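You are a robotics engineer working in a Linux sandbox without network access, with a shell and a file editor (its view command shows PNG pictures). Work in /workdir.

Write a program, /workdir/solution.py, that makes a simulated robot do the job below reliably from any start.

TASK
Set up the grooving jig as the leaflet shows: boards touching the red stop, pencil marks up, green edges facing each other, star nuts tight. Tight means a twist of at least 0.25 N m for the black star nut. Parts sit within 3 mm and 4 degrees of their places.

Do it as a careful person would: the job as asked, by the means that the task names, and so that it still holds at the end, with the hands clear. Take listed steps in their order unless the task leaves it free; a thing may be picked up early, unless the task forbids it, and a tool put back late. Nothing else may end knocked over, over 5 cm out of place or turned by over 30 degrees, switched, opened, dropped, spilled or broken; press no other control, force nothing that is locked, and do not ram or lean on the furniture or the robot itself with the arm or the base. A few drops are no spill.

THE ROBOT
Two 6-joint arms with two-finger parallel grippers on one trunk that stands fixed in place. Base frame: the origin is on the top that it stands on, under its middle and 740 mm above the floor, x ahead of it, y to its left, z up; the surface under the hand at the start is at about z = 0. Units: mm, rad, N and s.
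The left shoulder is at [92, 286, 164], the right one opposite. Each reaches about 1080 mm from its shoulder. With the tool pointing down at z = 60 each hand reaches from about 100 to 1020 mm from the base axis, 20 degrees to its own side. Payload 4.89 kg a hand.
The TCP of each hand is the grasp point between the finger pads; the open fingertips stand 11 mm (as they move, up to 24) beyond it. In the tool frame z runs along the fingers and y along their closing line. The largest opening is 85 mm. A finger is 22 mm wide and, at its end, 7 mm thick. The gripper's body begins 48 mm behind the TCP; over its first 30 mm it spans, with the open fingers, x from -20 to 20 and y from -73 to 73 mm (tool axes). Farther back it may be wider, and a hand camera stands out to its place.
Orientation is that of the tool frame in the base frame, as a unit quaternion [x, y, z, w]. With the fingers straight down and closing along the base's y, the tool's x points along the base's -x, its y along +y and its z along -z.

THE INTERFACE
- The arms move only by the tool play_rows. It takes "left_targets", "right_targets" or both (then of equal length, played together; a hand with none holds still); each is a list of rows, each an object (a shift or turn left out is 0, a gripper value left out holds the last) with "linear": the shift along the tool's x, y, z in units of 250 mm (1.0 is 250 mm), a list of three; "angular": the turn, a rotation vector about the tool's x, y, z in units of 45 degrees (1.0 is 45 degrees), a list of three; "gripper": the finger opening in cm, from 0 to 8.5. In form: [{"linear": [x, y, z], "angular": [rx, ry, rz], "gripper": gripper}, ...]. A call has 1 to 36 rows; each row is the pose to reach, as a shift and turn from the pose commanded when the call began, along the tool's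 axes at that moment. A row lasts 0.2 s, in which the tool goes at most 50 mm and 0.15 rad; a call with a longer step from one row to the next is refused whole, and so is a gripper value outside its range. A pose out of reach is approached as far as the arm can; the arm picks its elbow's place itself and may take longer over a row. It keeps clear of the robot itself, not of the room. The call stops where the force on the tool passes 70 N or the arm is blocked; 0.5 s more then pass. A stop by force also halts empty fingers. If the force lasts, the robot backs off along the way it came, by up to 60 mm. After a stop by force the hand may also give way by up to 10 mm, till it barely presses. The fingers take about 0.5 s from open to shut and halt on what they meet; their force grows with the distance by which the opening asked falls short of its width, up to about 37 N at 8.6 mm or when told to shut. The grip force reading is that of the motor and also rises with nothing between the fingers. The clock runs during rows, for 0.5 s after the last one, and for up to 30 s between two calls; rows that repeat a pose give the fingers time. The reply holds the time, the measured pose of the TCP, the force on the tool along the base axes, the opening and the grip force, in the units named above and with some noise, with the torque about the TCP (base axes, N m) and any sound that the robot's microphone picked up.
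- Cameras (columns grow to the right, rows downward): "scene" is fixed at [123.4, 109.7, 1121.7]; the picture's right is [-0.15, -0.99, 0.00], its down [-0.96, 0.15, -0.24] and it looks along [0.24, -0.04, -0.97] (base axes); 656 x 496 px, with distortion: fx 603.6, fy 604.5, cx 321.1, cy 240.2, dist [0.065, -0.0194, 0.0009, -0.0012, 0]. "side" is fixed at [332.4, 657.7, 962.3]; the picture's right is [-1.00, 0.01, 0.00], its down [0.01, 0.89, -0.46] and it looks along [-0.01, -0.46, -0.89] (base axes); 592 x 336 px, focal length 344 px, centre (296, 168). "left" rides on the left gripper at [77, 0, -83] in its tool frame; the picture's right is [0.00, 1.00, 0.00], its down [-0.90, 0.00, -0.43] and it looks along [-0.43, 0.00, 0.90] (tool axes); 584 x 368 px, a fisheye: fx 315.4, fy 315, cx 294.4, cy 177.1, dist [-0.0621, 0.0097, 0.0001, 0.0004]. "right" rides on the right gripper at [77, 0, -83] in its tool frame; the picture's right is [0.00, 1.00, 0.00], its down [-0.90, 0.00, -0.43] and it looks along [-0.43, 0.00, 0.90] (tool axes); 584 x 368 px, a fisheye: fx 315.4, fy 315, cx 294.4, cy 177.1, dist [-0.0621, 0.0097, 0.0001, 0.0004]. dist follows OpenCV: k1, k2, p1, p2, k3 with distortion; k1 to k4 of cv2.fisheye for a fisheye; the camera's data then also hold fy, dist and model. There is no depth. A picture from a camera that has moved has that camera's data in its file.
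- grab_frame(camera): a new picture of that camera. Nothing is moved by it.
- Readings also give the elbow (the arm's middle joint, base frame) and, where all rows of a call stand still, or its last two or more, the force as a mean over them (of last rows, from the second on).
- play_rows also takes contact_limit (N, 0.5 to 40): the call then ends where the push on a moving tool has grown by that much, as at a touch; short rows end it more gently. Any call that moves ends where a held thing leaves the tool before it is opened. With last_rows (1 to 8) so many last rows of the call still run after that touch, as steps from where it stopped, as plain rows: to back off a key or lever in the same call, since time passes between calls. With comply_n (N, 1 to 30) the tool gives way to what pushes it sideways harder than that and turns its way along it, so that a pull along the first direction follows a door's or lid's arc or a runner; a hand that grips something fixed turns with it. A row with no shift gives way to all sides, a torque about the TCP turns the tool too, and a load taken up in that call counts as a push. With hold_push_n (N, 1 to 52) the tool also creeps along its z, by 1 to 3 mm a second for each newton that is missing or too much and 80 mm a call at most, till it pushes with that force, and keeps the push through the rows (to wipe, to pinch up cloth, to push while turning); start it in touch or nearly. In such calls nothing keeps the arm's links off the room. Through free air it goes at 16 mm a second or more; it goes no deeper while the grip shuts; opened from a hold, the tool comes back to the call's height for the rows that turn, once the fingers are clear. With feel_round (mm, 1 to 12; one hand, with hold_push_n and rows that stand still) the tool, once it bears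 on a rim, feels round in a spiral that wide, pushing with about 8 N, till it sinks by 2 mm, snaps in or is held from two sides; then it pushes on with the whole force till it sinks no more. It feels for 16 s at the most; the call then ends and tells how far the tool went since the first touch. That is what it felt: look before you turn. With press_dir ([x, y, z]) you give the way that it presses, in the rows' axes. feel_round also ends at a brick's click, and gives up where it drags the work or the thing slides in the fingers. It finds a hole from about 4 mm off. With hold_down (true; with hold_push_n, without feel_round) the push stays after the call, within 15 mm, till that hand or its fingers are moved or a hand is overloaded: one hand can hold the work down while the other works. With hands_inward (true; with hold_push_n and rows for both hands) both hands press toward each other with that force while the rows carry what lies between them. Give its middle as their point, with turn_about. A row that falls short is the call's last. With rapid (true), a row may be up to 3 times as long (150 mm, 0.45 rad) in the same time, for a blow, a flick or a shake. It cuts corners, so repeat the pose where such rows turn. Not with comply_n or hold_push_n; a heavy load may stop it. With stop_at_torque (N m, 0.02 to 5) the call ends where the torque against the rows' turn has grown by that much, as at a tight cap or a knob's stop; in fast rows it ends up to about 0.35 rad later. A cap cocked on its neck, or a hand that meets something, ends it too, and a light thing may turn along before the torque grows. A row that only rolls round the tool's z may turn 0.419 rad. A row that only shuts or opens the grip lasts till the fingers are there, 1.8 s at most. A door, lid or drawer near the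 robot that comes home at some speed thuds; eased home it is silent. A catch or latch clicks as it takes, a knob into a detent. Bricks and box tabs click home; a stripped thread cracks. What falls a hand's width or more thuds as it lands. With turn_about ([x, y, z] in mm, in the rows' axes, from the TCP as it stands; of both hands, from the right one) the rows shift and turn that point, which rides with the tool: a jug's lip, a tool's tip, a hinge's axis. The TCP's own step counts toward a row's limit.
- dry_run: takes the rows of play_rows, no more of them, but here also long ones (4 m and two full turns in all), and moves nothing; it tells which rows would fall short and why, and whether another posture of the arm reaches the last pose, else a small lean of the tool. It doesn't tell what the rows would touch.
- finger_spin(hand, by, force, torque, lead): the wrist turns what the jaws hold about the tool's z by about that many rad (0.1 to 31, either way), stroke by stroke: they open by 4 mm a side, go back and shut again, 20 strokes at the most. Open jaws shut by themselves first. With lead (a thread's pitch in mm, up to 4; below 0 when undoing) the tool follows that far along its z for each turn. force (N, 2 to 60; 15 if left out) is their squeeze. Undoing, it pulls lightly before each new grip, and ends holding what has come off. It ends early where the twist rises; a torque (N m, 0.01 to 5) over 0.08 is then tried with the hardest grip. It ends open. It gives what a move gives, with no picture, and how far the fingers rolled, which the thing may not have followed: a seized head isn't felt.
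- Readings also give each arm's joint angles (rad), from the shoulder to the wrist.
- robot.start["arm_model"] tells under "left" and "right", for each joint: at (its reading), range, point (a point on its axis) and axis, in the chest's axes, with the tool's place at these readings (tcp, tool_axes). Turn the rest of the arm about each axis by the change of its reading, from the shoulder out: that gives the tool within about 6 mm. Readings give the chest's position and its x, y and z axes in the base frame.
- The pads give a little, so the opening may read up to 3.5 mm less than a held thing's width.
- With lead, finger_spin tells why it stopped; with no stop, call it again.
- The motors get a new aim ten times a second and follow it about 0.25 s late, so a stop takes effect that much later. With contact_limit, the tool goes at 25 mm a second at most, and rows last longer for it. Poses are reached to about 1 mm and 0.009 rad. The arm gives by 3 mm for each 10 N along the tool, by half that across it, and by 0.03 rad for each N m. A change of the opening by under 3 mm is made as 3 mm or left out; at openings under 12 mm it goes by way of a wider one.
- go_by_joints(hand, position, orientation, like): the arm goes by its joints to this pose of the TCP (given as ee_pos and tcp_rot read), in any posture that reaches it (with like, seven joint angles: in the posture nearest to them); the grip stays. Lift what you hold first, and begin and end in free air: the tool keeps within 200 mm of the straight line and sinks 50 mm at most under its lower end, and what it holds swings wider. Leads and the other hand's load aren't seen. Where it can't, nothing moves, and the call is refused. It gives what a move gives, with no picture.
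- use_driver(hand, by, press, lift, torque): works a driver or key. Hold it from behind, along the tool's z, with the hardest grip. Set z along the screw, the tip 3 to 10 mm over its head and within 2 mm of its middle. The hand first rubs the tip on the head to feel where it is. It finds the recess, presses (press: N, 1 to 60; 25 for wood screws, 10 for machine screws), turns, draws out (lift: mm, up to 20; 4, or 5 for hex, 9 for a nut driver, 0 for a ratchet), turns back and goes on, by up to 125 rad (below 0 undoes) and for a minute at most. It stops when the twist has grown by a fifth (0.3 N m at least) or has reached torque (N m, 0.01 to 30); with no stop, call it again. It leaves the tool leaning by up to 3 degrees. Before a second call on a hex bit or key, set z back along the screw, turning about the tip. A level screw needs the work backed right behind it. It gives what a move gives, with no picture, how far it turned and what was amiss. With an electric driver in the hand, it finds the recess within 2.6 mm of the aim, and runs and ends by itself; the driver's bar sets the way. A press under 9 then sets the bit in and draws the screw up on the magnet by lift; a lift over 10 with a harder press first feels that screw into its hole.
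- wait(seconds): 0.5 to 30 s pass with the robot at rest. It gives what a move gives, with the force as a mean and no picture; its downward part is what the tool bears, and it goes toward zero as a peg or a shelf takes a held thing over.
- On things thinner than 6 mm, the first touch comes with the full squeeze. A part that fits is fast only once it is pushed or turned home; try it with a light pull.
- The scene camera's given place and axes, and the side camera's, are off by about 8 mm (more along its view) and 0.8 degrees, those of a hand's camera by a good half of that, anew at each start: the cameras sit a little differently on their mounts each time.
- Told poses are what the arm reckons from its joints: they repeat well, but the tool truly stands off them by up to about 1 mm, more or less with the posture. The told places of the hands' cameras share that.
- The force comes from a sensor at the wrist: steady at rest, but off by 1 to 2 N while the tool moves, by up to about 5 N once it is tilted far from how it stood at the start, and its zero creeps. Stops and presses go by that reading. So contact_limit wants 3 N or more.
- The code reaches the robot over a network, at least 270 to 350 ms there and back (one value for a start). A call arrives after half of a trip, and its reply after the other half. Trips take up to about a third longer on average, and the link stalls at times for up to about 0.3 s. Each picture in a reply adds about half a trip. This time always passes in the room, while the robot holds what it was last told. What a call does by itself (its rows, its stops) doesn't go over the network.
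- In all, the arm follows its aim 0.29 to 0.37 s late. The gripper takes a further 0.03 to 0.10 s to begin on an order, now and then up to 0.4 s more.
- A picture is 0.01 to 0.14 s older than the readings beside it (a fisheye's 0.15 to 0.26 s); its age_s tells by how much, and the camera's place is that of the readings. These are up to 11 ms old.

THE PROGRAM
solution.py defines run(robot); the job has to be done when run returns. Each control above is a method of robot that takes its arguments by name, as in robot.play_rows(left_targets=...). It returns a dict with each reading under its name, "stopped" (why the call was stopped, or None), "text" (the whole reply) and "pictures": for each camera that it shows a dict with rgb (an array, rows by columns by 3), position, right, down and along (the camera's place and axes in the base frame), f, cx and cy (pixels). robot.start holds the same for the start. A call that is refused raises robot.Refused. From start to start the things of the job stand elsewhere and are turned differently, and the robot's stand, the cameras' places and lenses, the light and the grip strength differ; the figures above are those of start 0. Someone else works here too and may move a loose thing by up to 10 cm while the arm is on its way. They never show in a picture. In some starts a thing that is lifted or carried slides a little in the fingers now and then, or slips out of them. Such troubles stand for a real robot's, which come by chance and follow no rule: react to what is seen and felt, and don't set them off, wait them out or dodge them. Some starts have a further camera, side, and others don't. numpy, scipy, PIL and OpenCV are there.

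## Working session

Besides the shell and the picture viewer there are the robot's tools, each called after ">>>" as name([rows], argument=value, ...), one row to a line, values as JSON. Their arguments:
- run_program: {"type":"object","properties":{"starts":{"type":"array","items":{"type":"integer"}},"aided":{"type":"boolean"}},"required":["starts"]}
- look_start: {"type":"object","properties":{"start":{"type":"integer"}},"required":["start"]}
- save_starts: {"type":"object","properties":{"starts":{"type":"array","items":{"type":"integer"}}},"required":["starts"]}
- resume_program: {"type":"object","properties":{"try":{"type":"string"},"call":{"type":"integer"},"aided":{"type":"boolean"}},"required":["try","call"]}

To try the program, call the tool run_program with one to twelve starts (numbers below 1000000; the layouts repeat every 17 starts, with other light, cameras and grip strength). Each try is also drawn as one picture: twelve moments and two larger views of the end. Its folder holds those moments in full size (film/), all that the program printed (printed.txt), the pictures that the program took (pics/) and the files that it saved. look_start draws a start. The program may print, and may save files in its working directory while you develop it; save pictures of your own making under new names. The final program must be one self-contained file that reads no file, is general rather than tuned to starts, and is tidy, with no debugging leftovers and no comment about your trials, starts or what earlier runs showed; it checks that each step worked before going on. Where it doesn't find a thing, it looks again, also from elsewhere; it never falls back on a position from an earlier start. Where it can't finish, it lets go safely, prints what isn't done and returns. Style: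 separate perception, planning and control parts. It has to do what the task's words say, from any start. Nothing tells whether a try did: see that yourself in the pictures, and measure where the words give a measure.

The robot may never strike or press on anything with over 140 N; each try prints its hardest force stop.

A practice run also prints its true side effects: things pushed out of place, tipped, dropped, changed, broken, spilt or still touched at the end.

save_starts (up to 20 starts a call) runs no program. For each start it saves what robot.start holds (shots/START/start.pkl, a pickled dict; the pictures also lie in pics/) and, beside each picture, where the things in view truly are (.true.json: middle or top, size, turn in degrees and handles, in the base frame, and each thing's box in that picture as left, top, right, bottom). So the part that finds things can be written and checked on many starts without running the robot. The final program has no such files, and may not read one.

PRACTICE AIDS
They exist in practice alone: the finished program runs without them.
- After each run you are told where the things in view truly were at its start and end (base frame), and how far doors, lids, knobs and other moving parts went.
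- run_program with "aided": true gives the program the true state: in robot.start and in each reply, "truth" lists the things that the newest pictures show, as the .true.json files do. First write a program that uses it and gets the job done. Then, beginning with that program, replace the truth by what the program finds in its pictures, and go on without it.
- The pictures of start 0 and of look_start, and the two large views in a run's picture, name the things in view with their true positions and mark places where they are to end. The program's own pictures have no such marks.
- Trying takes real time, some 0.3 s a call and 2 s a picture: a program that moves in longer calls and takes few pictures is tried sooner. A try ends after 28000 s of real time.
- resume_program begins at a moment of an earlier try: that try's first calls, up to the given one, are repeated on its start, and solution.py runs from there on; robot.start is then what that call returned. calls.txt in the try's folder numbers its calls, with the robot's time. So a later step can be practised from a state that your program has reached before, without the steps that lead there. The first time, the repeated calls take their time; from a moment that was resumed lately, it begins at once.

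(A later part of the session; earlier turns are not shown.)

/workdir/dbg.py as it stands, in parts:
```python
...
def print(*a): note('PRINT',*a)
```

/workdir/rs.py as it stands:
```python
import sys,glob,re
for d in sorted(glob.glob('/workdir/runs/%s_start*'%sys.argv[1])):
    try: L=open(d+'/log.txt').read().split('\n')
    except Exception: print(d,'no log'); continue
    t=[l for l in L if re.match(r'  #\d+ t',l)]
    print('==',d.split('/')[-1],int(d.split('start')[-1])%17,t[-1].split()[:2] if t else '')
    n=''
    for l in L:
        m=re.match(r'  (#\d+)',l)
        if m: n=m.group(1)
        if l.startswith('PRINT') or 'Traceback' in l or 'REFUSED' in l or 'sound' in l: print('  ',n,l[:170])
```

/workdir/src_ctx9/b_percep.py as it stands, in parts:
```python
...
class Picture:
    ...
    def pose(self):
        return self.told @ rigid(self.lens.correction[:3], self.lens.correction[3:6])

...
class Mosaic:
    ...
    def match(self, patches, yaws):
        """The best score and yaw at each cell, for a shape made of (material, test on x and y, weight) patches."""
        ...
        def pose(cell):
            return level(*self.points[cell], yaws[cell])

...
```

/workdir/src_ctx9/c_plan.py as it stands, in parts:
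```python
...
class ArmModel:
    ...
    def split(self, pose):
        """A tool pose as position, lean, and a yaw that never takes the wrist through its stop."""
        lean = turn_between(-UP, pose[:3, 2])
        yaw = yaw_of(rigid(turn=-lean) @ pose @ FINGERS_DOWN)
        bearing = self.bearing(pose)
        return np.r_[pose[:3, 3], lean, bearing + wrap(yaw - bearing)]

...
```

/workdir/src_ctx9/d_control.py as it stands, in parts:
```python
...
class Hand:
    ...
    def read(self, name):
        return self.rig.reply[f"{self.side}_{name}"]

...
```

View /workdir/v/a.png

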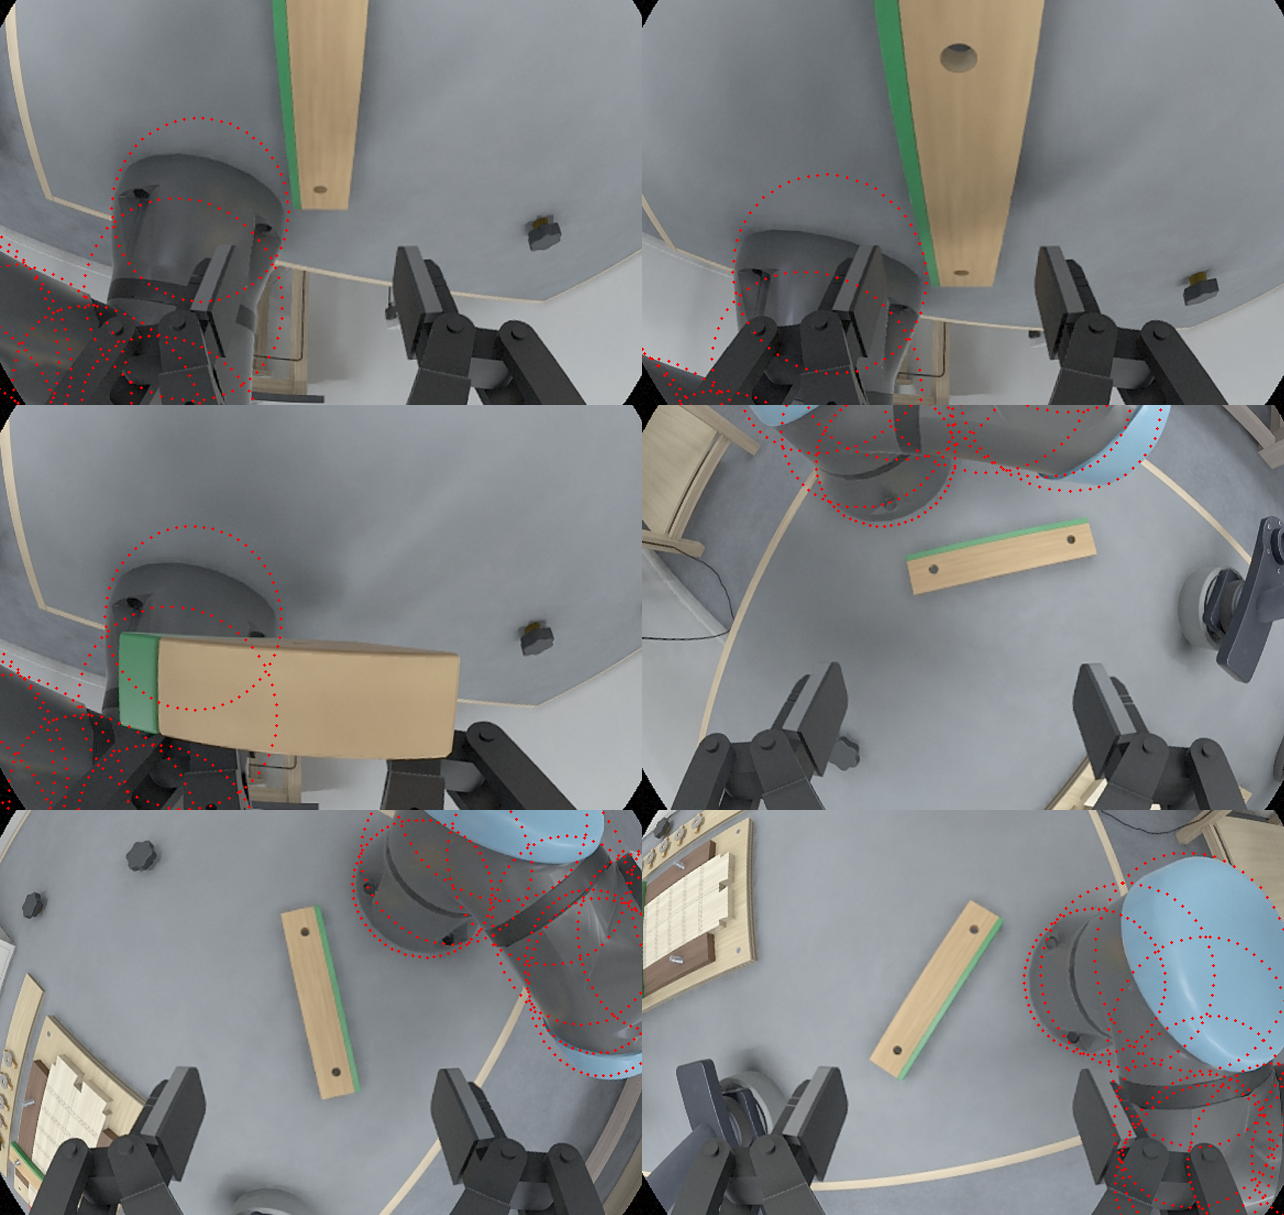

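```bash
cd /workdir && cat > t_force.py <<'E'
import re,glob,sys,numpy as np
for d in sorted(sum([glob.glob('runs/%s_start*'%r) for r in sys.argv[1:]],[])):
    try: L=open(d+'/log.txt').read().split('\n')
    except Exception: continue
    ctx=''
    for l in L:
        if l.startswith('> '): ctx=l[2:60]
        m=re.match(r'  #(\d+) t\S+ +([lr]) (\d+)r +(\{.*\})? ?<([^>]*)> F \[([^\]]*)\].* gap (\S+)',l)
        if m:
            F=np.array(m.group(6).split(),float); pose=m.group(5).split(); z=float(pose[2]); tilt=180-float(pose[4][1:])
            if np.linalg.norm(F)>(4.5 if tilt<20 else 6) and (z>95 or np.linalg.norm(F)>12): print(d[5:],m.group(1),m.group(2),m.group(3),m.group(4) or '',[round(float(x)) for x in pose[:3]],round(tilt),F,m.group(7),ctx[:48])
E
python3 t_force.py 025 026 027 028 | cut -c1-190; for r in 025 026; do python3 rs.py $r | grep -v "cpu\|is set up\|held thing left" | cut -c1-120; done
```

```text
025_start133 234 r 6  [95, -256, 115] 30 [ 5.6  2.3 -3.1] 40.8 take Grip(right guide rail<99.01 -266.41 12.00 y
028_start143 188 r 2  [334, -350, 30] 0 [-5.9  0.9 11.6] 36.0 take Grip(right fence strip<333.25 -349.87 16.00
== 025_start120 1 ['#621', 't1993.0']
   #571 PRINT star nut 4: the star nut sits askew in the fingers
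== 025_start121 2 ['#506', 't1734.4']
   #71 PRINT board 2: the board is not where it was
== 025_start128 9 ['#640', 't2045.9']
   #43 PRINT board 1: the board is not where it was
== 025_start129 10 ['#579', 't1745.7']
== 025_start130 11 ['#753', 't2446.9']
   #98 PRINT board 2: the board is not where it was
   #128 PRINT board 2: the board is not where it was
   #154 PRINT board 2: the board is not where it was
   #182 PRINT board 2: the board is not where it was
   #229 PRINT board 2: something is in the way of the board
== 025_start132 13 ['#616', 't1886.5']
   #401 PRINT star nut 1: the star nut sits askew in the fingers
   #432 PRINT star nut 1: the star nut is not where it was
   #529 PRINT star nut 3: the star nut sits askew in the fingers
== 025_start133 14 ['#625', 't1911.4']
   #238 PRINT guide rail 2: the guide rail has slipped
   #500 PRINT star nut 3: the star nut sits askew in the fingers
   #573 PRINT star nut 4: the star nut sits askew in the fingers
== 026_start122 3 ['#510', 't1699.9']
   #434 PRINT star nut 3: the star nut is not where it was
== 026_start123 4 ['#529', 't1679.7']
   #76 PRINT board 2: the board is not where it was
   #364 PRINT washer 4: the washer is not where it was
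== 026_start124 5 ['#483', 't1599.8']
== 026_start125 6 ['#512', 't1656.6']
   #47 PRINT board 1: the board is not where it was
== 026_start126 7 ['#1310', 't4075.0']
   #200 PRINT board 2: no board is to be found
   #324 PRINT board 2: no board is to be found
   #445 PRINT board 2: no board is to be found
   #573 PRINT board 2: no board is to be found
   #699 PRINT board 2: no board is to be found
   #819 PRINT board 2: no board is to be found
== 026_start127 8 ['#578', 't1767.6']
   #390 PRINT star nut 1: the star nut sits askew in the fingers
== 026_start136 0 ['#512', 't1622.0']
```

```bash
cd /workdir && cat build.sh && wc -l src/*.py && cat src/c_plan.py
```

```text
#!/bin/bash
# usage: build.sh [experiment file]
cd /workdir; cat src/[a-e]_*.py $1 > solution.py; python3 -m py_compile solution.py
   189 src/a_head.py
   569 src/b_percep.py
   276 src/b_q_round.py
   669 src/c_plan.py
   116 src/d_control.py
   591 src/e_job.py
  2410 total


# ======================================================================================
# Planning
# ======================================================================================

class ArmModel:
    """Closed-form kinematics of one arm, elbow up, for a batch of tool poses."""

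    BALLS_OF_FOOT, BALLS_TO_ELBOW = 2, 22
    MOST_LEAN_BACK, MOST_BEND = np.radians(53), np.radians(160.5)    # near these the arm meets the robot's body

    def __init__(self, model, chest):
        points, axes = np.array(model["point"]) + chest, np.array(model["axis"])
        across = axes[1]

        def in_plane(link):
            return length(link - across * (link @ across))

        self.base = points[0]
        self.sense = axes[0][2]
        self.shoulder_side, self.elbow_side, self.wrist_side = (points[[1, 3, 5]] - self.base) @ across
        self.upper, self.fore = in_plane(points[3] - points[1]), in_plane(points[4] - points[3])
        self.wrist = abs((points[6] - points[5]) @ axes[5])
        self.hand = abs((np.array(model["tcp"]) + chest - points[5]) @ axes[6])
        self.limits = np.array(model["range"])[[0, 1, 3, 4, 5, 6]]
        self.limits[1, 0], self.limits[2, 1] = -self.MOST_LEAN_BACK, self.MOST_BEND

    def bearing(self, poses):
        """The direction of the arm's plane."""
        centre = poses[..., :3, 3] - self.hand * poses[..., :3, 2] - self.base
        sine = np.clip(self.wrist_side / length(centre[..., :2]), -1, 1)
        return np.arctan2(centre[..., 1], centre[..., 0]) - np.arcsin(sine)

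    def solve(self, poses):
        """Joint angles, the joints' places, and how far (rad) the nearest joint is from its limit."""
        along = poses[:, :3, 2]
        centre = poses[:, :3, 3] - self.hand * along
        bearing = self.bearing(poses)
        out, across = heading(bearing), heading(bearing + np.pi / 2)
        link = unit(np.cross(along, across))
        reach = centre - self.wrist * link - self.base
        ahead, above = (reach * out).sum(1), reach[:, 2]
        cosine = (ahead ** 2 + above ** 2 - self.upper ** 2 - self.fore ** 2) / (2 * self.upper * self.fore)
        bend = np.arccos(np.clip(cosine, -1, 1))
        lean = np.arctan2(ahead, above) - np.arctan2(self.fore * np.sin(bend), self.upper + self.fore * np.cos(bend))
        roll = np.arctan2((np.cross(-link, poses[:, :3, 0]) * along).sum(1), -(link * poses[:, :3, 0]).sum(1))
        joints = np.stack([self.sense * bearing, lean, bend,
                           lean + bend + np.arctan2(link[:, 2], (link * out).sum(1)),
                           np.pi / 2 - self.sense * np.arcsin(np.clip((along * across).sum(1), -1, 1)),
                           self.sense * roll], 1)
        room = np.minimum(joints - self.limits[:, 0], self.limits[:, 1] - joints).min(1)
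        room = np.minimum(room, (length((centre - self.base)[:, :2]) - abs(self.wrist_side) - 20) / 100)
        room = np.minimum(room, bend - 0.25)
        shoulder = self.base + self.shoulder_side * across
        upper = self.upper * (np.sin(lean)[:, None] * out + np.cos(lean)[:, None] * UP)
        places = {"shoulder": shoulder, "upper end": shoulder + upper,
                  "elbow": self.base + upper + self.elbow_side * across,
                  "fore end": self.base + ahead[:, None] * out + above[:, None] * UP + self.elbow_side * across,
                  "wrist": centre - self.wrist * link, "centre": centre, "flange": centre + 100 * along,
                  "across": across, "link": link, "along": along}
        return joints, places, room

    def balls(self, poses):
        """The arm without its gripper as balls (x, y, z, radius), from its foot to its flange."""
        at = self.solve(poses)[1]
        base = np.broadcast_to(self.base, at["centre"].shape)
        outward = np.sign(self.shoulder_side) * at["across"]
        chain = [(base * (1, 1, 0), base * (1, 1, 0.5), 2, 78), (base + 15 * UP, at["shoulder"] + 15 * outward, 4, 66),
                 (at["shoulder"], at["upper end"], 9, 60), (at["upper end"] + 15 * outward, at["elbow"], 3, 66),
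                 (at["elbow"], at["fore end"], 8, 48), (at["fore end"] - 15 * outward, at["wrist"], 4, 48),
                 (at["wrist"] - 15 * at["link"], at["centre"], 3, 48),
                 (at["centre"] - 15 * at["along"], at["flange"], 3, 46)]
        balls = []
        for start, end, count, radius in chain:
            middles = start[:, None] + np.linspace(0, 1, count)[:, None] * (end - start)[:, None]
            balls.append(np.concatenate([middles, np.full((len(poses), count, 1), radius)], 2))
        return np.concatenate(balls, 1)

    def split(self, pose):
        """A tool pose as position, lean, and a yaw that never takes the wrist through its stop."""
        lean = turn_between(-UP, pose[:3, 2])
        yaw = yaw_of(rigid(turn=-lean) @ pose @ FINGERS_DOWN)
        bearing = self.bearing(pose)
        return np.r_[pose[:3, 3], lean, bearing + wrap(yaw - bearing)]

    @staticmethod
    def join(state):
        return rigid(state[:3], state[3:6]) @ level(yaw=state[6]) @ FINGERS_DOWN

    def rows_through(self, poses, shift, turn):
        """Poses along straight legs between the given ones, in steps that ease in and out."""
        rows = []
        for start, end in zip(map(self.split, poses), map(self.split, poses[1:])):
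            change = end - start
            rolls_only = length(change[:3]) < 0.5 and length(change[3:6]) < 0.005
            swing = abs(change[6]) / (2.7 if rolls_only else 1) + length(change[3:6])
            count = int(np.ceil(max(length(change[:3]) / shift, swing / turn, 1)))
            weights = np.r_[0.5, np.ones(count - 1), 0.5] if count > 1 else np.ones(1)
            rows += [self.join(start + part * change) for part in np.cumsum(weights) / weights.sum()]
        return rows


class Boxes:
    """A set of boxes, made from (frame, blocks in that frame) pairs."""

    def __init__(self, groups):
        groups = [(frame, np.reshape(blocks, (-1, 2, 3))) for frame, blocks in groups]
        self.middles = np.concatenate([carry(frame, blocks.mean(1)) for frame, blocks in groups])
        self.axes = np.concatenate([np.tile(frame[:3, :3], (len(blocks), 1, 1)) for frame, blocks in groups])
        self.halves = np.concatenate([(blocks[:, 1] - blocks[:, 0]) / 2 for _, blocks in groups])

    def gap_to_balls(self, balls):
        """The least distance to each set of balls."""
        local = np.einsum("bij,nkbi->nkbj", self.axes, balls[:, :, None, :3] - self.middles, optimize=True)
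        return (length(np.maximum(abs(local) - self.halves, 0)) - balls[:, :, None, 3]).min((1, 2))

    def gap_to_boxes(self, poses, others):
        """A lower bound on the distance to other boxes, with this set carried to each of the poses."""
        axes = poses[:, None, :3, :3] @ self.axes
        offsets = others.middles - (self.middles @ poses[:, :3, :3].swapaxes(1, 2) + poses[:, None, :3, 3])[:, :, None]
        overlap = abs(np.einsum("nkij,bil->nkbjl", axes, others.axes, optimize=True))
        own = abs(offsets @ axes) - self.halves[:, None] - (overlap * others.halves[:, None]).sum(4)
        theirs = (abs(np.einsum("nkbi,bil->nkbl", offsets, others.axes, optimize=True)) - others.halves
                  - (overlap * self.halves[:, None, :, None]).sum(3))
        return np.maximum(own.max(3), theirs.max(3)).min((1, 2))

    def gap_to(self, others):
        return self.gap_to_boxes(np.eye(4)[None], others)[0]


@dataclass(eq=False)
class Part:
    kind: Kind
    pose: np.ndarray
    placed: bool = False

    @property
    def middle(self):
        return carry(self.pose, self.kind.middle)

    def is_sight_of(self, other):
        """Whether this is only the other part seen once more; the top of a nut may pass for a washer."""
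        off, kind = other.middle - self.middle, other.kind
        alike = kind is self.kind or kind is NUT and self.kind is WASHER
        return alike and length(off) < 0.7 * kind.width and (bool(kind.discs) or abs(off[2]) < 0.7 * kind.thickness)


@dataclass(eq=False)
class Slot:
    """A place in the jig, in the jig's frame; the part fits as well at each of the `turns`."""
    kind: Kind
    pose: np.ndarray
    turns: tuple = (0.0,)
    part: Part = None
    checked: bool = False


def leaflet_slots():
    """The places of the parts, in the order in which the leaflet fills them."""
    any_way, stack = tuple(np.arange(12) * np.pi / 6), BOARD.thickness + RAIL.thickness
    at_stop = STOP_FACE - BOARD.length / 2
    return ([Slot(BOARD, level(at_stop, sign * BOARD.width / 2, BOARD.thickness)) for sign in (1, -1)]
            + [Slot(STRIP, level(0, sign * STUD_Y, STRIP.thickness), (0.0, np.pi)) for sign in (1, -1)]
            + [Slot(RAIL, level(sign * STUD_X, 0, stack, -sign * np.pi / 2)) for sign in (1, -1)]
            + [Slot(WASHER, level(*stud[:2], stack + WASHER.thickness), any_way) for stud in STUDS]
            + [Slot(NUT, level(*stud[:2], stack + WASHER.thickness + NUT.thickness), any_way) for stud in STUDS])


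class Scene:
    """What is known to be on the table."""

    TABLE = ((-2000, -2000, -100), (2000, 2000, 0))
    MAST = [((-150, -52, 0), (75, 52, 150)), ((-60, -45, 0), (45, 45, 1100))]
    OFF_LIMITS = {"left": ((-600, -800, 0), (90, 0, 1100)),    # beyond the mast
                  "right": ((-600, 0, 0), (90, 800, 1100))}
    UNSEEN = [((100, -800, 0), (900, 800, 70)), ((560, -450, 0), (900, 450, 270)), ((685, -2000, 0), (900, 2000, 2000))]
    WALL = [((-2000, -BENCH_BACK - 200, -JIG_TOP), (2000, -BENCH_BACK, 2000))]
    BENCH_ENDS = [((x, -BENCH_BACK, -JIG_TOP), (x + 10, BENCH_BACK, 100)) for x in (-BENCH_HALF - 10, BENCH_HALF)]
    JIG_BLOCKS = [((JIG_ENDS[0], -JIG_HALF[1], -JIG_TOP), (JIG_ENDS[1], JIG_HALF[1], 0)),
                  ((STOP_FACE, -STOP_HALF, 0), (STOP_BACK, STOP_HALF, STOP_HEIGHT))]
    STUD_BLOCKS = [(stud - (STUD_RADIUS, STUD_RADIUS, 0), stud + (STUD_RADIUS, STUD_RADIUS, STUD_HEIGHT))
                   for stud in STUDS]

    def __init__(self):
        self.jig = self.leaflet = None
        self.parts, self.slots = [], leaflet_slots()

    @property
    def placed(self):
        return [part for part in self.parts if part.placed]

    def loose(self, kind):
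        return [part for part in self.parts if part.kind is kind and not part.placed]

    def slots_of(self, kind):
        return [slot for slot in self.slots if slot.kind is kind]

    def missing(self, kind):
        """How many parts of this kind are still to be found."""
        wanted = sum(slot.part is None for slot in self.slots_of(kind)) if self.slots_of(kind) else 1
        return wanted - len(self.loose(kind))

    def add(self, kind, poses):
        """Notes parts at these poses, as far as they are new and wanted."""
        for part in (Part(kind, pose) for pose in poses):
            new = not any(part.is_sight_of(other) for other in self.parts)
            if new and self.missing(kind) > 0 and not self.on_leaflet(part.middle) and not self.within_jig(part.middle):
                self.parts.append(part)

    def occupy(self, slot, part):
        slot.part, part.placed = part, True

    def vacate(self, part):
        part.placed = False
        for slot in self.slots:
            if slot.part is part:
                slot.part, slot.checked = None, False

    def name_of(self, slot):
        return f"{slot.kind.name} {self.slots_of(slot.kind).index(slot) + 1}"

    def misfit(self, part, slot):
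        """By what shift and what angle the part is off the slot."""
        off = inverse(self.jig @ slot.pose) @ part.pose
        turn = 0.0 if part.kind.discs else min(abs(wrap(yaw_of(off) - turn)) for turn in slot.turns)
        return off[:3, 3], np.hypot(turn, tilt_of(off))

    def expected(self, slot):
        """Where to look for the slot's part: a board where it last lay, a part on studs in its very place."""
        off = inverse(self.jig @ slot.pose) @ slot.part.pose
        if slot.kind is BOARD:
            return self.jig @ slot.pose @ level(*off[:2, 3], 0, yaw_of(off))
        return self.jig @ slot.pose

    def fits(self, part, slot):
        """Whether the part lies in the slot, or so that pushing, pressing or screwing will get it there."""
        shift, turn = self.misfit(part, slot)
        if part.kind is BOARD:
            outward = shift[1] * np.sign(slot.pose[1, 3])
            return -115 < shift[0] < 2 and -4 < outward < 15 and abs(shift[2]) < 3 and turn < 0.06
        sinks = part.kind.underside(inverse(self.jig) @ part.pose) < STUD_HEIGHT + (2 if part.kind is NUT else -1)
        return length(shift[:2]) < 3.5 and shift[2] > -3 and sinks and turn < (0.3 if part.kind.discs else 0.15)

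    def adopt(self, part):
        """Counts a loose part as placed if it lies in an empty slot."""
        for slot in self.slots_of(part.kind):
            if slot.part is None and self.fits(part, slot):
                self.occupy(slot, part)
                break
        return part.placed

    def note_push(self, slot, start):
        """Moves the slot's board to where a push along the x of `start` has brought it."""
        lies = inverse(self.jig) @ slot.part.pose
        axis = int(abs(start[1, 0]) > 0.5)
        lies[axis, 3] = slot.pose[axis, 3] - 10 * (slot.pose[0, 3] - lies[0, 3] > 22)
        slot.part.pose = self.jig @ (level(*lies[:3, 3]) if axis else lies)

    def things(self, without=None):
        """All that stands on the table, as (frame, boxes in that frame) pairs."""
        groups = [(np.eye(4), self.MAST)]
        if self.leaflet is None:
            return groups + [(np.eye(4), self.UNSEEN)]
        half = LEAFLET_WIDTH / 2 + 5
        groups += [(self.jig, self.JIG_BLOCKS + self.STUD_BLOCKS + self.WALL),
                   (self.leaflet @ rigid(turn=(0, -LEAFLET_SLOPE, 0)), ((0, -half, -200), (LEAFLET_LENGTH, half, 3)))]
        return groups + [group for part in self.parts if part is not without for group in part.kind.solids(part.pose)]

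    def on_leaflet(self, point):
        """What seems to lie there is only printed."""
        local = carry(inverse(self.leaflet), point)
        return local[0] > 5 and abs(local[1]) < LEAFLET_WIDTH / 2 + 20

    def within_jig(self, point):
        """What seems to lie there is the jig's own plate."""
        local = carry(inverse(self.jig), point)
        return local[2] < -3 and (abs(local[:2]) < np.subtract(JIG_HALF, 10)).all()

    def on_ridge(self, part):
        ball = np.r_[part.middle, 4][None, None]
        return any(Boxes([(tray.pose, tray.kind.ridges)]).gap_to_balls(ball)[0] < 0
                   for tray in self.loose(HARDWARE_BOARD))

    def on_bench(self, points, margin):
< truncated lines 297-426 >
...nd part's rim with the fingers level, those first that lie nearest to its axis."""
    seats = {NUT: ((0, 6.5), (4, 5), (-4, 5), (7, 3), (-7, 3)),
             WASHER: ((0, 4), (5, 3), (-5, 3), (8.5, 3), (-8.5, 3))}[part.kind]
    pitches = np.radians((0, 12, -12, 24, -24, 35, -35, 45, -45, 55, -55))
    holds = []
    for yaw, pitch, (aside, beyond) in itertools.product(level_diameters(part), pitches, seats):
        tips = tool_pose(part.middle, yaw, pitch) @ rigid((aside, 0, beyond))
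        holds.append(hold_with_tips_at(part.kind, inverse(part.pose) @ tips))
    return sorted(holds, key=lambda hold: round(slant_of(hold) / 0.1))


def pinch_holds(part):
    """Upright fingertips ride up over a washer that lies flat; their corners take it, once they touch down."""
    leans = np.radians((-40, -30, -50, 30, -22, 22))
    for aside, lean, yaw in itertools.product((0, 2, -2), leans, level_diameters(part)):
        corner = tool_pose(part.middle + PINCH_START * UP + aside * heading(yaw), yaw, lean)
        yield hold_with_tips_at(WASHER, inverse(part.pose) @ corner @ level(x=-np.sign(lean) * FINGER_HALF))


def fitting_holds(part):
    """The holds in which a part can be fitted to the jig."""
    if not part.kind.discs:
        return list(flat_holds(part.kind, True))
    if part.kind is NUT:
        return list(straight_holds(NUT))
    return [*straight_holds(WASHER), *(rim_holds(part) if tilt_of(part.pose) > 0.1 else ()), *pinch_holds(part)]


def moving_holds(part):
    """The holds in which a part can be laid elsewhere."""
    if not part.kind.discs:
        return list(flat_holds(part.kind, False))
    return rim_holds(part) if part.kind is NUT else fitting_holds(part)


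def resting_poses(grip):
    """Lists of ways in which the held part can lie at the origin: upright, then a nut on its side and on its rim."""
    kind = grip.part.kind
    fall = 4.5 if kind is WASHER else 0.0
    square = level(yaw=-np.arctan2(-grip.hold[0, 1], grip.hold[1, 1]))
    for tilt in np.radians((0, 49, 86) if kind is NUT else (0,)):
        poses = [rigid(turn=(0, sign * tilt, 0)) @ square for sign in ((1, -1) if tilt else (1,))]
        poses = [shifted(pose, (fall - kind.underside(pose)) * UP) for pose in poses
                 if slant_of(grip.tool_at(pose)) < MOST_SLANT]
        yield [level(yaw=turn * np.pi / 4) @ pose for pose in poses for turn in range(8)]


class Planner:
    """Chooses arms, viewpoints, grips and places to put things down; one arm works while the other is parked."""

    # Ways to look at a point, the best first: how much higher, how far back, and at what pitch.
    STANCES = [(0, 0, 0), (30, 60, 0), (30, -80, -0.45), (120, 0, -0.2), (120, 110, 0.15), (120, -150, -0.6)]

    def __init__(self, scene, arms):
        self.scene, self.arms = scene, arms
        self.parked = {side: arm.balls(PARKED[side][None])[0] for side, arm in arms.items()}
        self.working, self.failed_grips, self.chance = "right", [], np.random.default_rng(0)

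    def space(self, side, gap, without=None, load=(), other_arm=None):
        other_arm = self.parked[OTHER_SIDE[side]] if other_arm is None else other_arm
        return Space(self.arms[side], self.scene.obstacles(side, without), other_arm, gap, load)

    def sides_for(self, point):
        """The arms, the handier one first."""
        def awkwardness(side):
            return abs(length((point - self.arms[side].base)[:2]) - 450) - 120 * (side == self.working)

        return sorted(self.arms, key=awkwardness)

    def viewpoints(self, point, height, count, facing=0.0):
        """An arm, and `count` poses about `height` over the point from which its camera sees it from several sides."""
        yaws = facing + np.radians((0, 90, -90, 45, -45, 135, -135, 180))
        for extra, back, pitch in self.STANCES:
            above = point + (height + extra) * UP
            poses = np.array([tool_pose(above - back * heading(yaw), yaw, pitch) for yaw in yaws])
            for side in self.sides_for(point):
                free = np.flatnonzero(self.space(side, FULL_GAP).clearance(poses) > Space.MARGIN + 3)
                if len(free) >= count:
                    others = sorted(free[1:], key=lambda k: abs(abs(wrap(yaws[k] - yaws[free[0]])) - 1.6))
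                    return side, list(poses[[free[0], *others][:count]])
        return self.working, []

    def reachable(self, space, poses, lift):
        """Yields the indices of the tool poses that can be come down to from `lift` above."""
        for index, pose in enumerate(poses):
            column = np.array([shifted(pose, height * UP) for height in (0, 20, 45, lift)])
            in_reach = space.arm.solve(column)[2].min() > 0.08
            if in_reach and all(space.clearance(stretch).min() > 1.2 for stretch in (column[:1], column[1:])):
                yield index

    def reaches(self, side, pose, gap, part=None, lift=72):
        return bool(list(self.reachable(self.space(side, gap, part), [pose], lift)))

    def headroom(self, grip, pose):
        """How high to lift the part from this pose: less than usual where its end would meet the robot's shoulder."""
        kind = grip.part.kind
        heights = np.linspace(lift_for(kind), 30, 8)
        space = self.space(grip.side, kind.width, grip.part, kind.solids(inverse(grip.hold)))
        room = space.clearance([shifted(grip.tool_at(pose), height * UP) for height in heights])
        return heights[0 if room[0] > 0 else np.argmax(np.minimum(room, Space.MARGIN))]

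    def has_failed(self, tool):
        return any(length((tool - failed)[:3, 3]) < 6 and abs(tool[:3, 1] @ failed[:3, 1]) > 0.98
                   for failed in self.failed_grips)

    def grips(self, part, holds):
        """Yields the grips by which the part can be taken, in the order of the holds."""
        kind, sides = part.kind, self.sides_for(part.middle)
        ajar, shut = ({side: self.space(side, kind.width + spare, part) for side in sides} for spare in (6, 0))
        if self.scene.on_ridge(part):
            holds = [hold for hold in holds if not is_pinch(kind, hold)]
        for hold, side in itertools.product(holds, sides):
            tool = part.pose @ hold
            if slant_of(tool) > MOST_SLANT or self.has_failed(tool):
                continue
            if list(self.reachable(ajar[side], [tool], lift_for(kind))) and shut[side].clearance([tool])[0] > 0.8:
                spares = () if is_pinch(kind, hold) else (18, 12)
                spare = next((spare for spare in spares if self.reaches(side, tool, kind.width + spare, part)), 6)
                yield Grip(side, part, hold, kind.width + spare)

    def landings(self, grip, places):
        """Yields those of the places where the grip can put the part down."""
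        space = self.space(grip.side, grip.part.kind.width + RELEASE, grip.part)
        for index in self.reachable(space, (grip.tool_at(place) for place in places), lift_for(grip.part.kind)):
            if self.headroom(grip, places[index]) == lift_for(grip.part.kind):
                yield places[index]

    def transfer(self, part, places):
        """A grip that takes the part straight to one of the places, and that place; or None."""
        for grip in itertools.islice(self.grips(part, fitting_holds(part)), 60):
            if part.kind is NUT and not self.can_spin(grip.side, grip.tool_at(places[0]), part):
                continue
            arm = self.arms[grip.side]
            roll = arm.split(grip.tool_at(part.pose))[6]
            handiest = sorted(places, key=lambda place: abs(arm.split(grip.tool_at(place))[6] - roll / 2))
            for place in self.landings(grip, handiest):
                return grip, place
        return None

    def handiest(self, parts, places):
        """The part to take next: one that lies on top, that can go straight to its place, and that is near."""
        parts = sorted(parts, key=lambda part: length(part.middle - places[0][:3, 3]) - 100 * (part.middle[2] > 24))
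        return next((part for plan in (self.transfer, self.regrip) for part in parts if plan(part, places)), parts[0])

    def squaring_pushes(self, slack):
        """(slot, start, travel, fingers' gap) of the pushes that the boards need, in order, in the jig's frame."""
        from_afar, sideways, lengthways = [], [], []
        for slot, fence in zip(self.scene.slots_of(BOARD), self.scene.slots_of(STRIP)):
            lies, sign = inverse(self.scene.jig) @ slot.part.pose, np.sign(slot.pose[1, 3])
            outer_side = carry(lies, [(x * STRIP.length / 2, sign * BOARD.width / 2, 0) for x in (-1, 1)])
            edge = (sign * outer_side[:, 1]).max()
            if edge > BOARD.width + slack and fence.part is None:
                start = level(0, sign * (edge + 16), 4, -sign * np.pi / 2)
                sideways.append((slot, start, edge + 5.5 - BOARD.width, 66))
            short = (slot.pose - lies)[0, 3]
            if short > 22:
                from_afar.append((slot, level(*carry(lies, (-BOARD.length / 2 - 19, 0, 0))[:2], 4), short, 0))
            elif short > slack:
                lengthways.append((slot, level(lies[0, 3] - BOARD.length / 2 - 19, slot.pose[1, 3], 4), short + 11, 0))
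        return from_afar or sideways + lengthways

    def fingertips_at(self, spot, gap, may_lean):
        """An arm, and its most upright pose with the fingertips at the spot and closing along its y; or None."""
        axes = [(0, 1, 0), (0, -1, 0)] + ([(1, 0, 0), (-1, 0, 0)] if gap == 0 else [])
        leans = [np.zeros(3)] + [angle * np.array(axis) for angle in (0.2, 0.35, 0.5) for axis in axes if may_lean]
        for lean, side, yaw in itertools.product(leans, self.sides_for(spot[:3, 3]), (0, np.pi)):
            pose = spot @ rigid(10 * np.sin(length(lean)) * UP, lean) @ tool_pose(tip_reach(gap) * UP, yaw)
            if self.reaches(side, pose, gap):
                return side, pose
        return None

    def can_spin(self, side, tool, part):
        """Whether this arm has room to turn its wrist at the tool's pose, or as much as the other has."""
        poses = [tool @ level(yaw=turn * np.pi / 8) for turn in range(16)]
        room = {one: (self.space(one, 58, part).clearance(poses) > 3).sum() for one in self.arms}
        return room[side] >= room[OTHER_SIDE[side]]

    def free_places(self, part, poses):
        """The poses, moved to where the part lies well clear of all else and within easy reach; the best first."""
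        spots = np.mgrid[220:541:32, -640:641:32, 0:1].reshape(3, -1).T
        feet = np.array([arm.base * (1, 1, 0) for arm in self.arms.values()])
        spots = spots[(length(spots[:, None] - feet).min(1) > 275) & self.scene.on_bench(spots, 70)]
        others = Boxes(self.scene.things(part) + [(self.scene.jig, Scene.BENCH_ENDS)]
                       + [(level(*foot), ((-85, -85, 0), (85, 85, 100))) for foot in feet])
        options = []
        for pose in poses:
            places = np.array([shifted(pose, spot) for spot in spots])
            room = Boxes([(np.eye(4), part.kind.block)]).gap_to_boxes(places, others)
            cost = length(spots[:, :2] - part.middle[:2]) - 6 * np.minimum(room, 70)
            options += [(cost[k], places[k]) for k in np.argsort(cost)[:16] if room[k] > 20]
        return [place for _, place in sorted(options, key=lambda option: option[0])]

    def resting_place(self, grip):
        """A free place on the table for the held part, as upright as the grip allows; or None."""
        for poses in resting_poses(grip):
            for place in self.landings(grip, self.free_places(grip.part, poses)):
                return place
        return None

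    def neighbours(self, part):
        """The loose parts that may hem this one in, nearest first."""
        body = Boxes(part.kind.solids(part.pose))
        gaps = {other: body.gap_to(Boxes(other.kind.solids(other.pose)))
                for kind in (BOARD, STRIP, RAIL, NUT) for other in self.scene.loose(kind) if other is not part}
        return sorted((other for other in gaps if gaps[other] < 25), key=gaps.get)

    def regrip(self, part, places=()):
        """A grip, and a free place on the table from where the part is better to take to `places`; or None."""
        grips = list(itertools.islice(self.grips(part, moving_holds(part)), 40))
        for rank in range(3 if part.kind is NUT else 1):
            for grip in grips:
                poses = list(resting_poses(grip))[rank]
                if poses and (rank == 0 or not places or tilt_of(poses[0]) < tilt_of(part.pose) - 0.3):
                    for place in itertools.islice(self.landings(grip, self.free_places(part, poses)), 8):
                        with lying_at(part, place):
                            if rank or not places or self.transfer(part, places):
                                return grip, place
        return None

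    def slides(self, part):
        """Yields straight shifts, short ones first, that bring the part to where the fingers get round it."""
        others, body = Boxes(self.scene.things(part)), Boxes(part.kind.solids(shifted(part.pose, 3 * UP)))
        least = min(body.gap_to(others), 1) - 1
        lanes = [yaw_of(pose) for pose in (self.scene.jig, *(board.pose for board in self.scene.loose(HARDWARE_BOARD)))]
        ways = np.r_[np.add.outer(lanes, np.arange(4) * np.pi / 2).ravel(), np.arange(12) * np.pi / 6]
        for distance, way in itertools.product((28, 12, 52, 92, 152, 232, 6), heading(self.chance.permutation(ways))):
            path = np.array([rigid(step * way) for step in np.linspace(0, distance, distance // 4 + 1)])
            end = path[-1] @ part.pose
            if body.gap_to_boxes(path, others).min() > least and self.scene.on_bench(end[:3, 3], 45):
                with lying_at(part, end):
                    helps = next(self.grips(part, moving_holds(part)[:150:2]), None)
                if helps:
                    yield distance * way

    def drag(self, part):
        """For a part that the fingers can't get round: an arm, its pose on the part, and a shift to a freer spot."""
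        upside_down = rigid(turn=(np.pi, 0, 0)) @ part.pose
        top = np.r_[part.middle[:2], -part.kind.underside(upside_down)] if part.kind.discs else part.pose[:3, 3]
        for shift in itertools.islice(self.slides(part), 8):
            along = level(*top + 3 * UP, np.arctan2(shift[1], shift[0]))
            for aside, turn in itertools.product((0, 5, -5, 9, -9), (0, np.pi / 2)):
                plan = self.fingertips_at(along @ level(yaw=turn) @ level(y=aside), 0, True)
                if plan and self.space(plan[0], 0, part).along([plan[1], shifted(plan[1], shift)]) > 1:
                    return *plan, shift
        return None


@contextlib.contextmanager
def lying_at(part, pose):
    """Lets plans be made as if the part lay at this pose."""
    now, part.pose = part.pose, pose
    try:
        yield
    finally:
        part.pose = now
```

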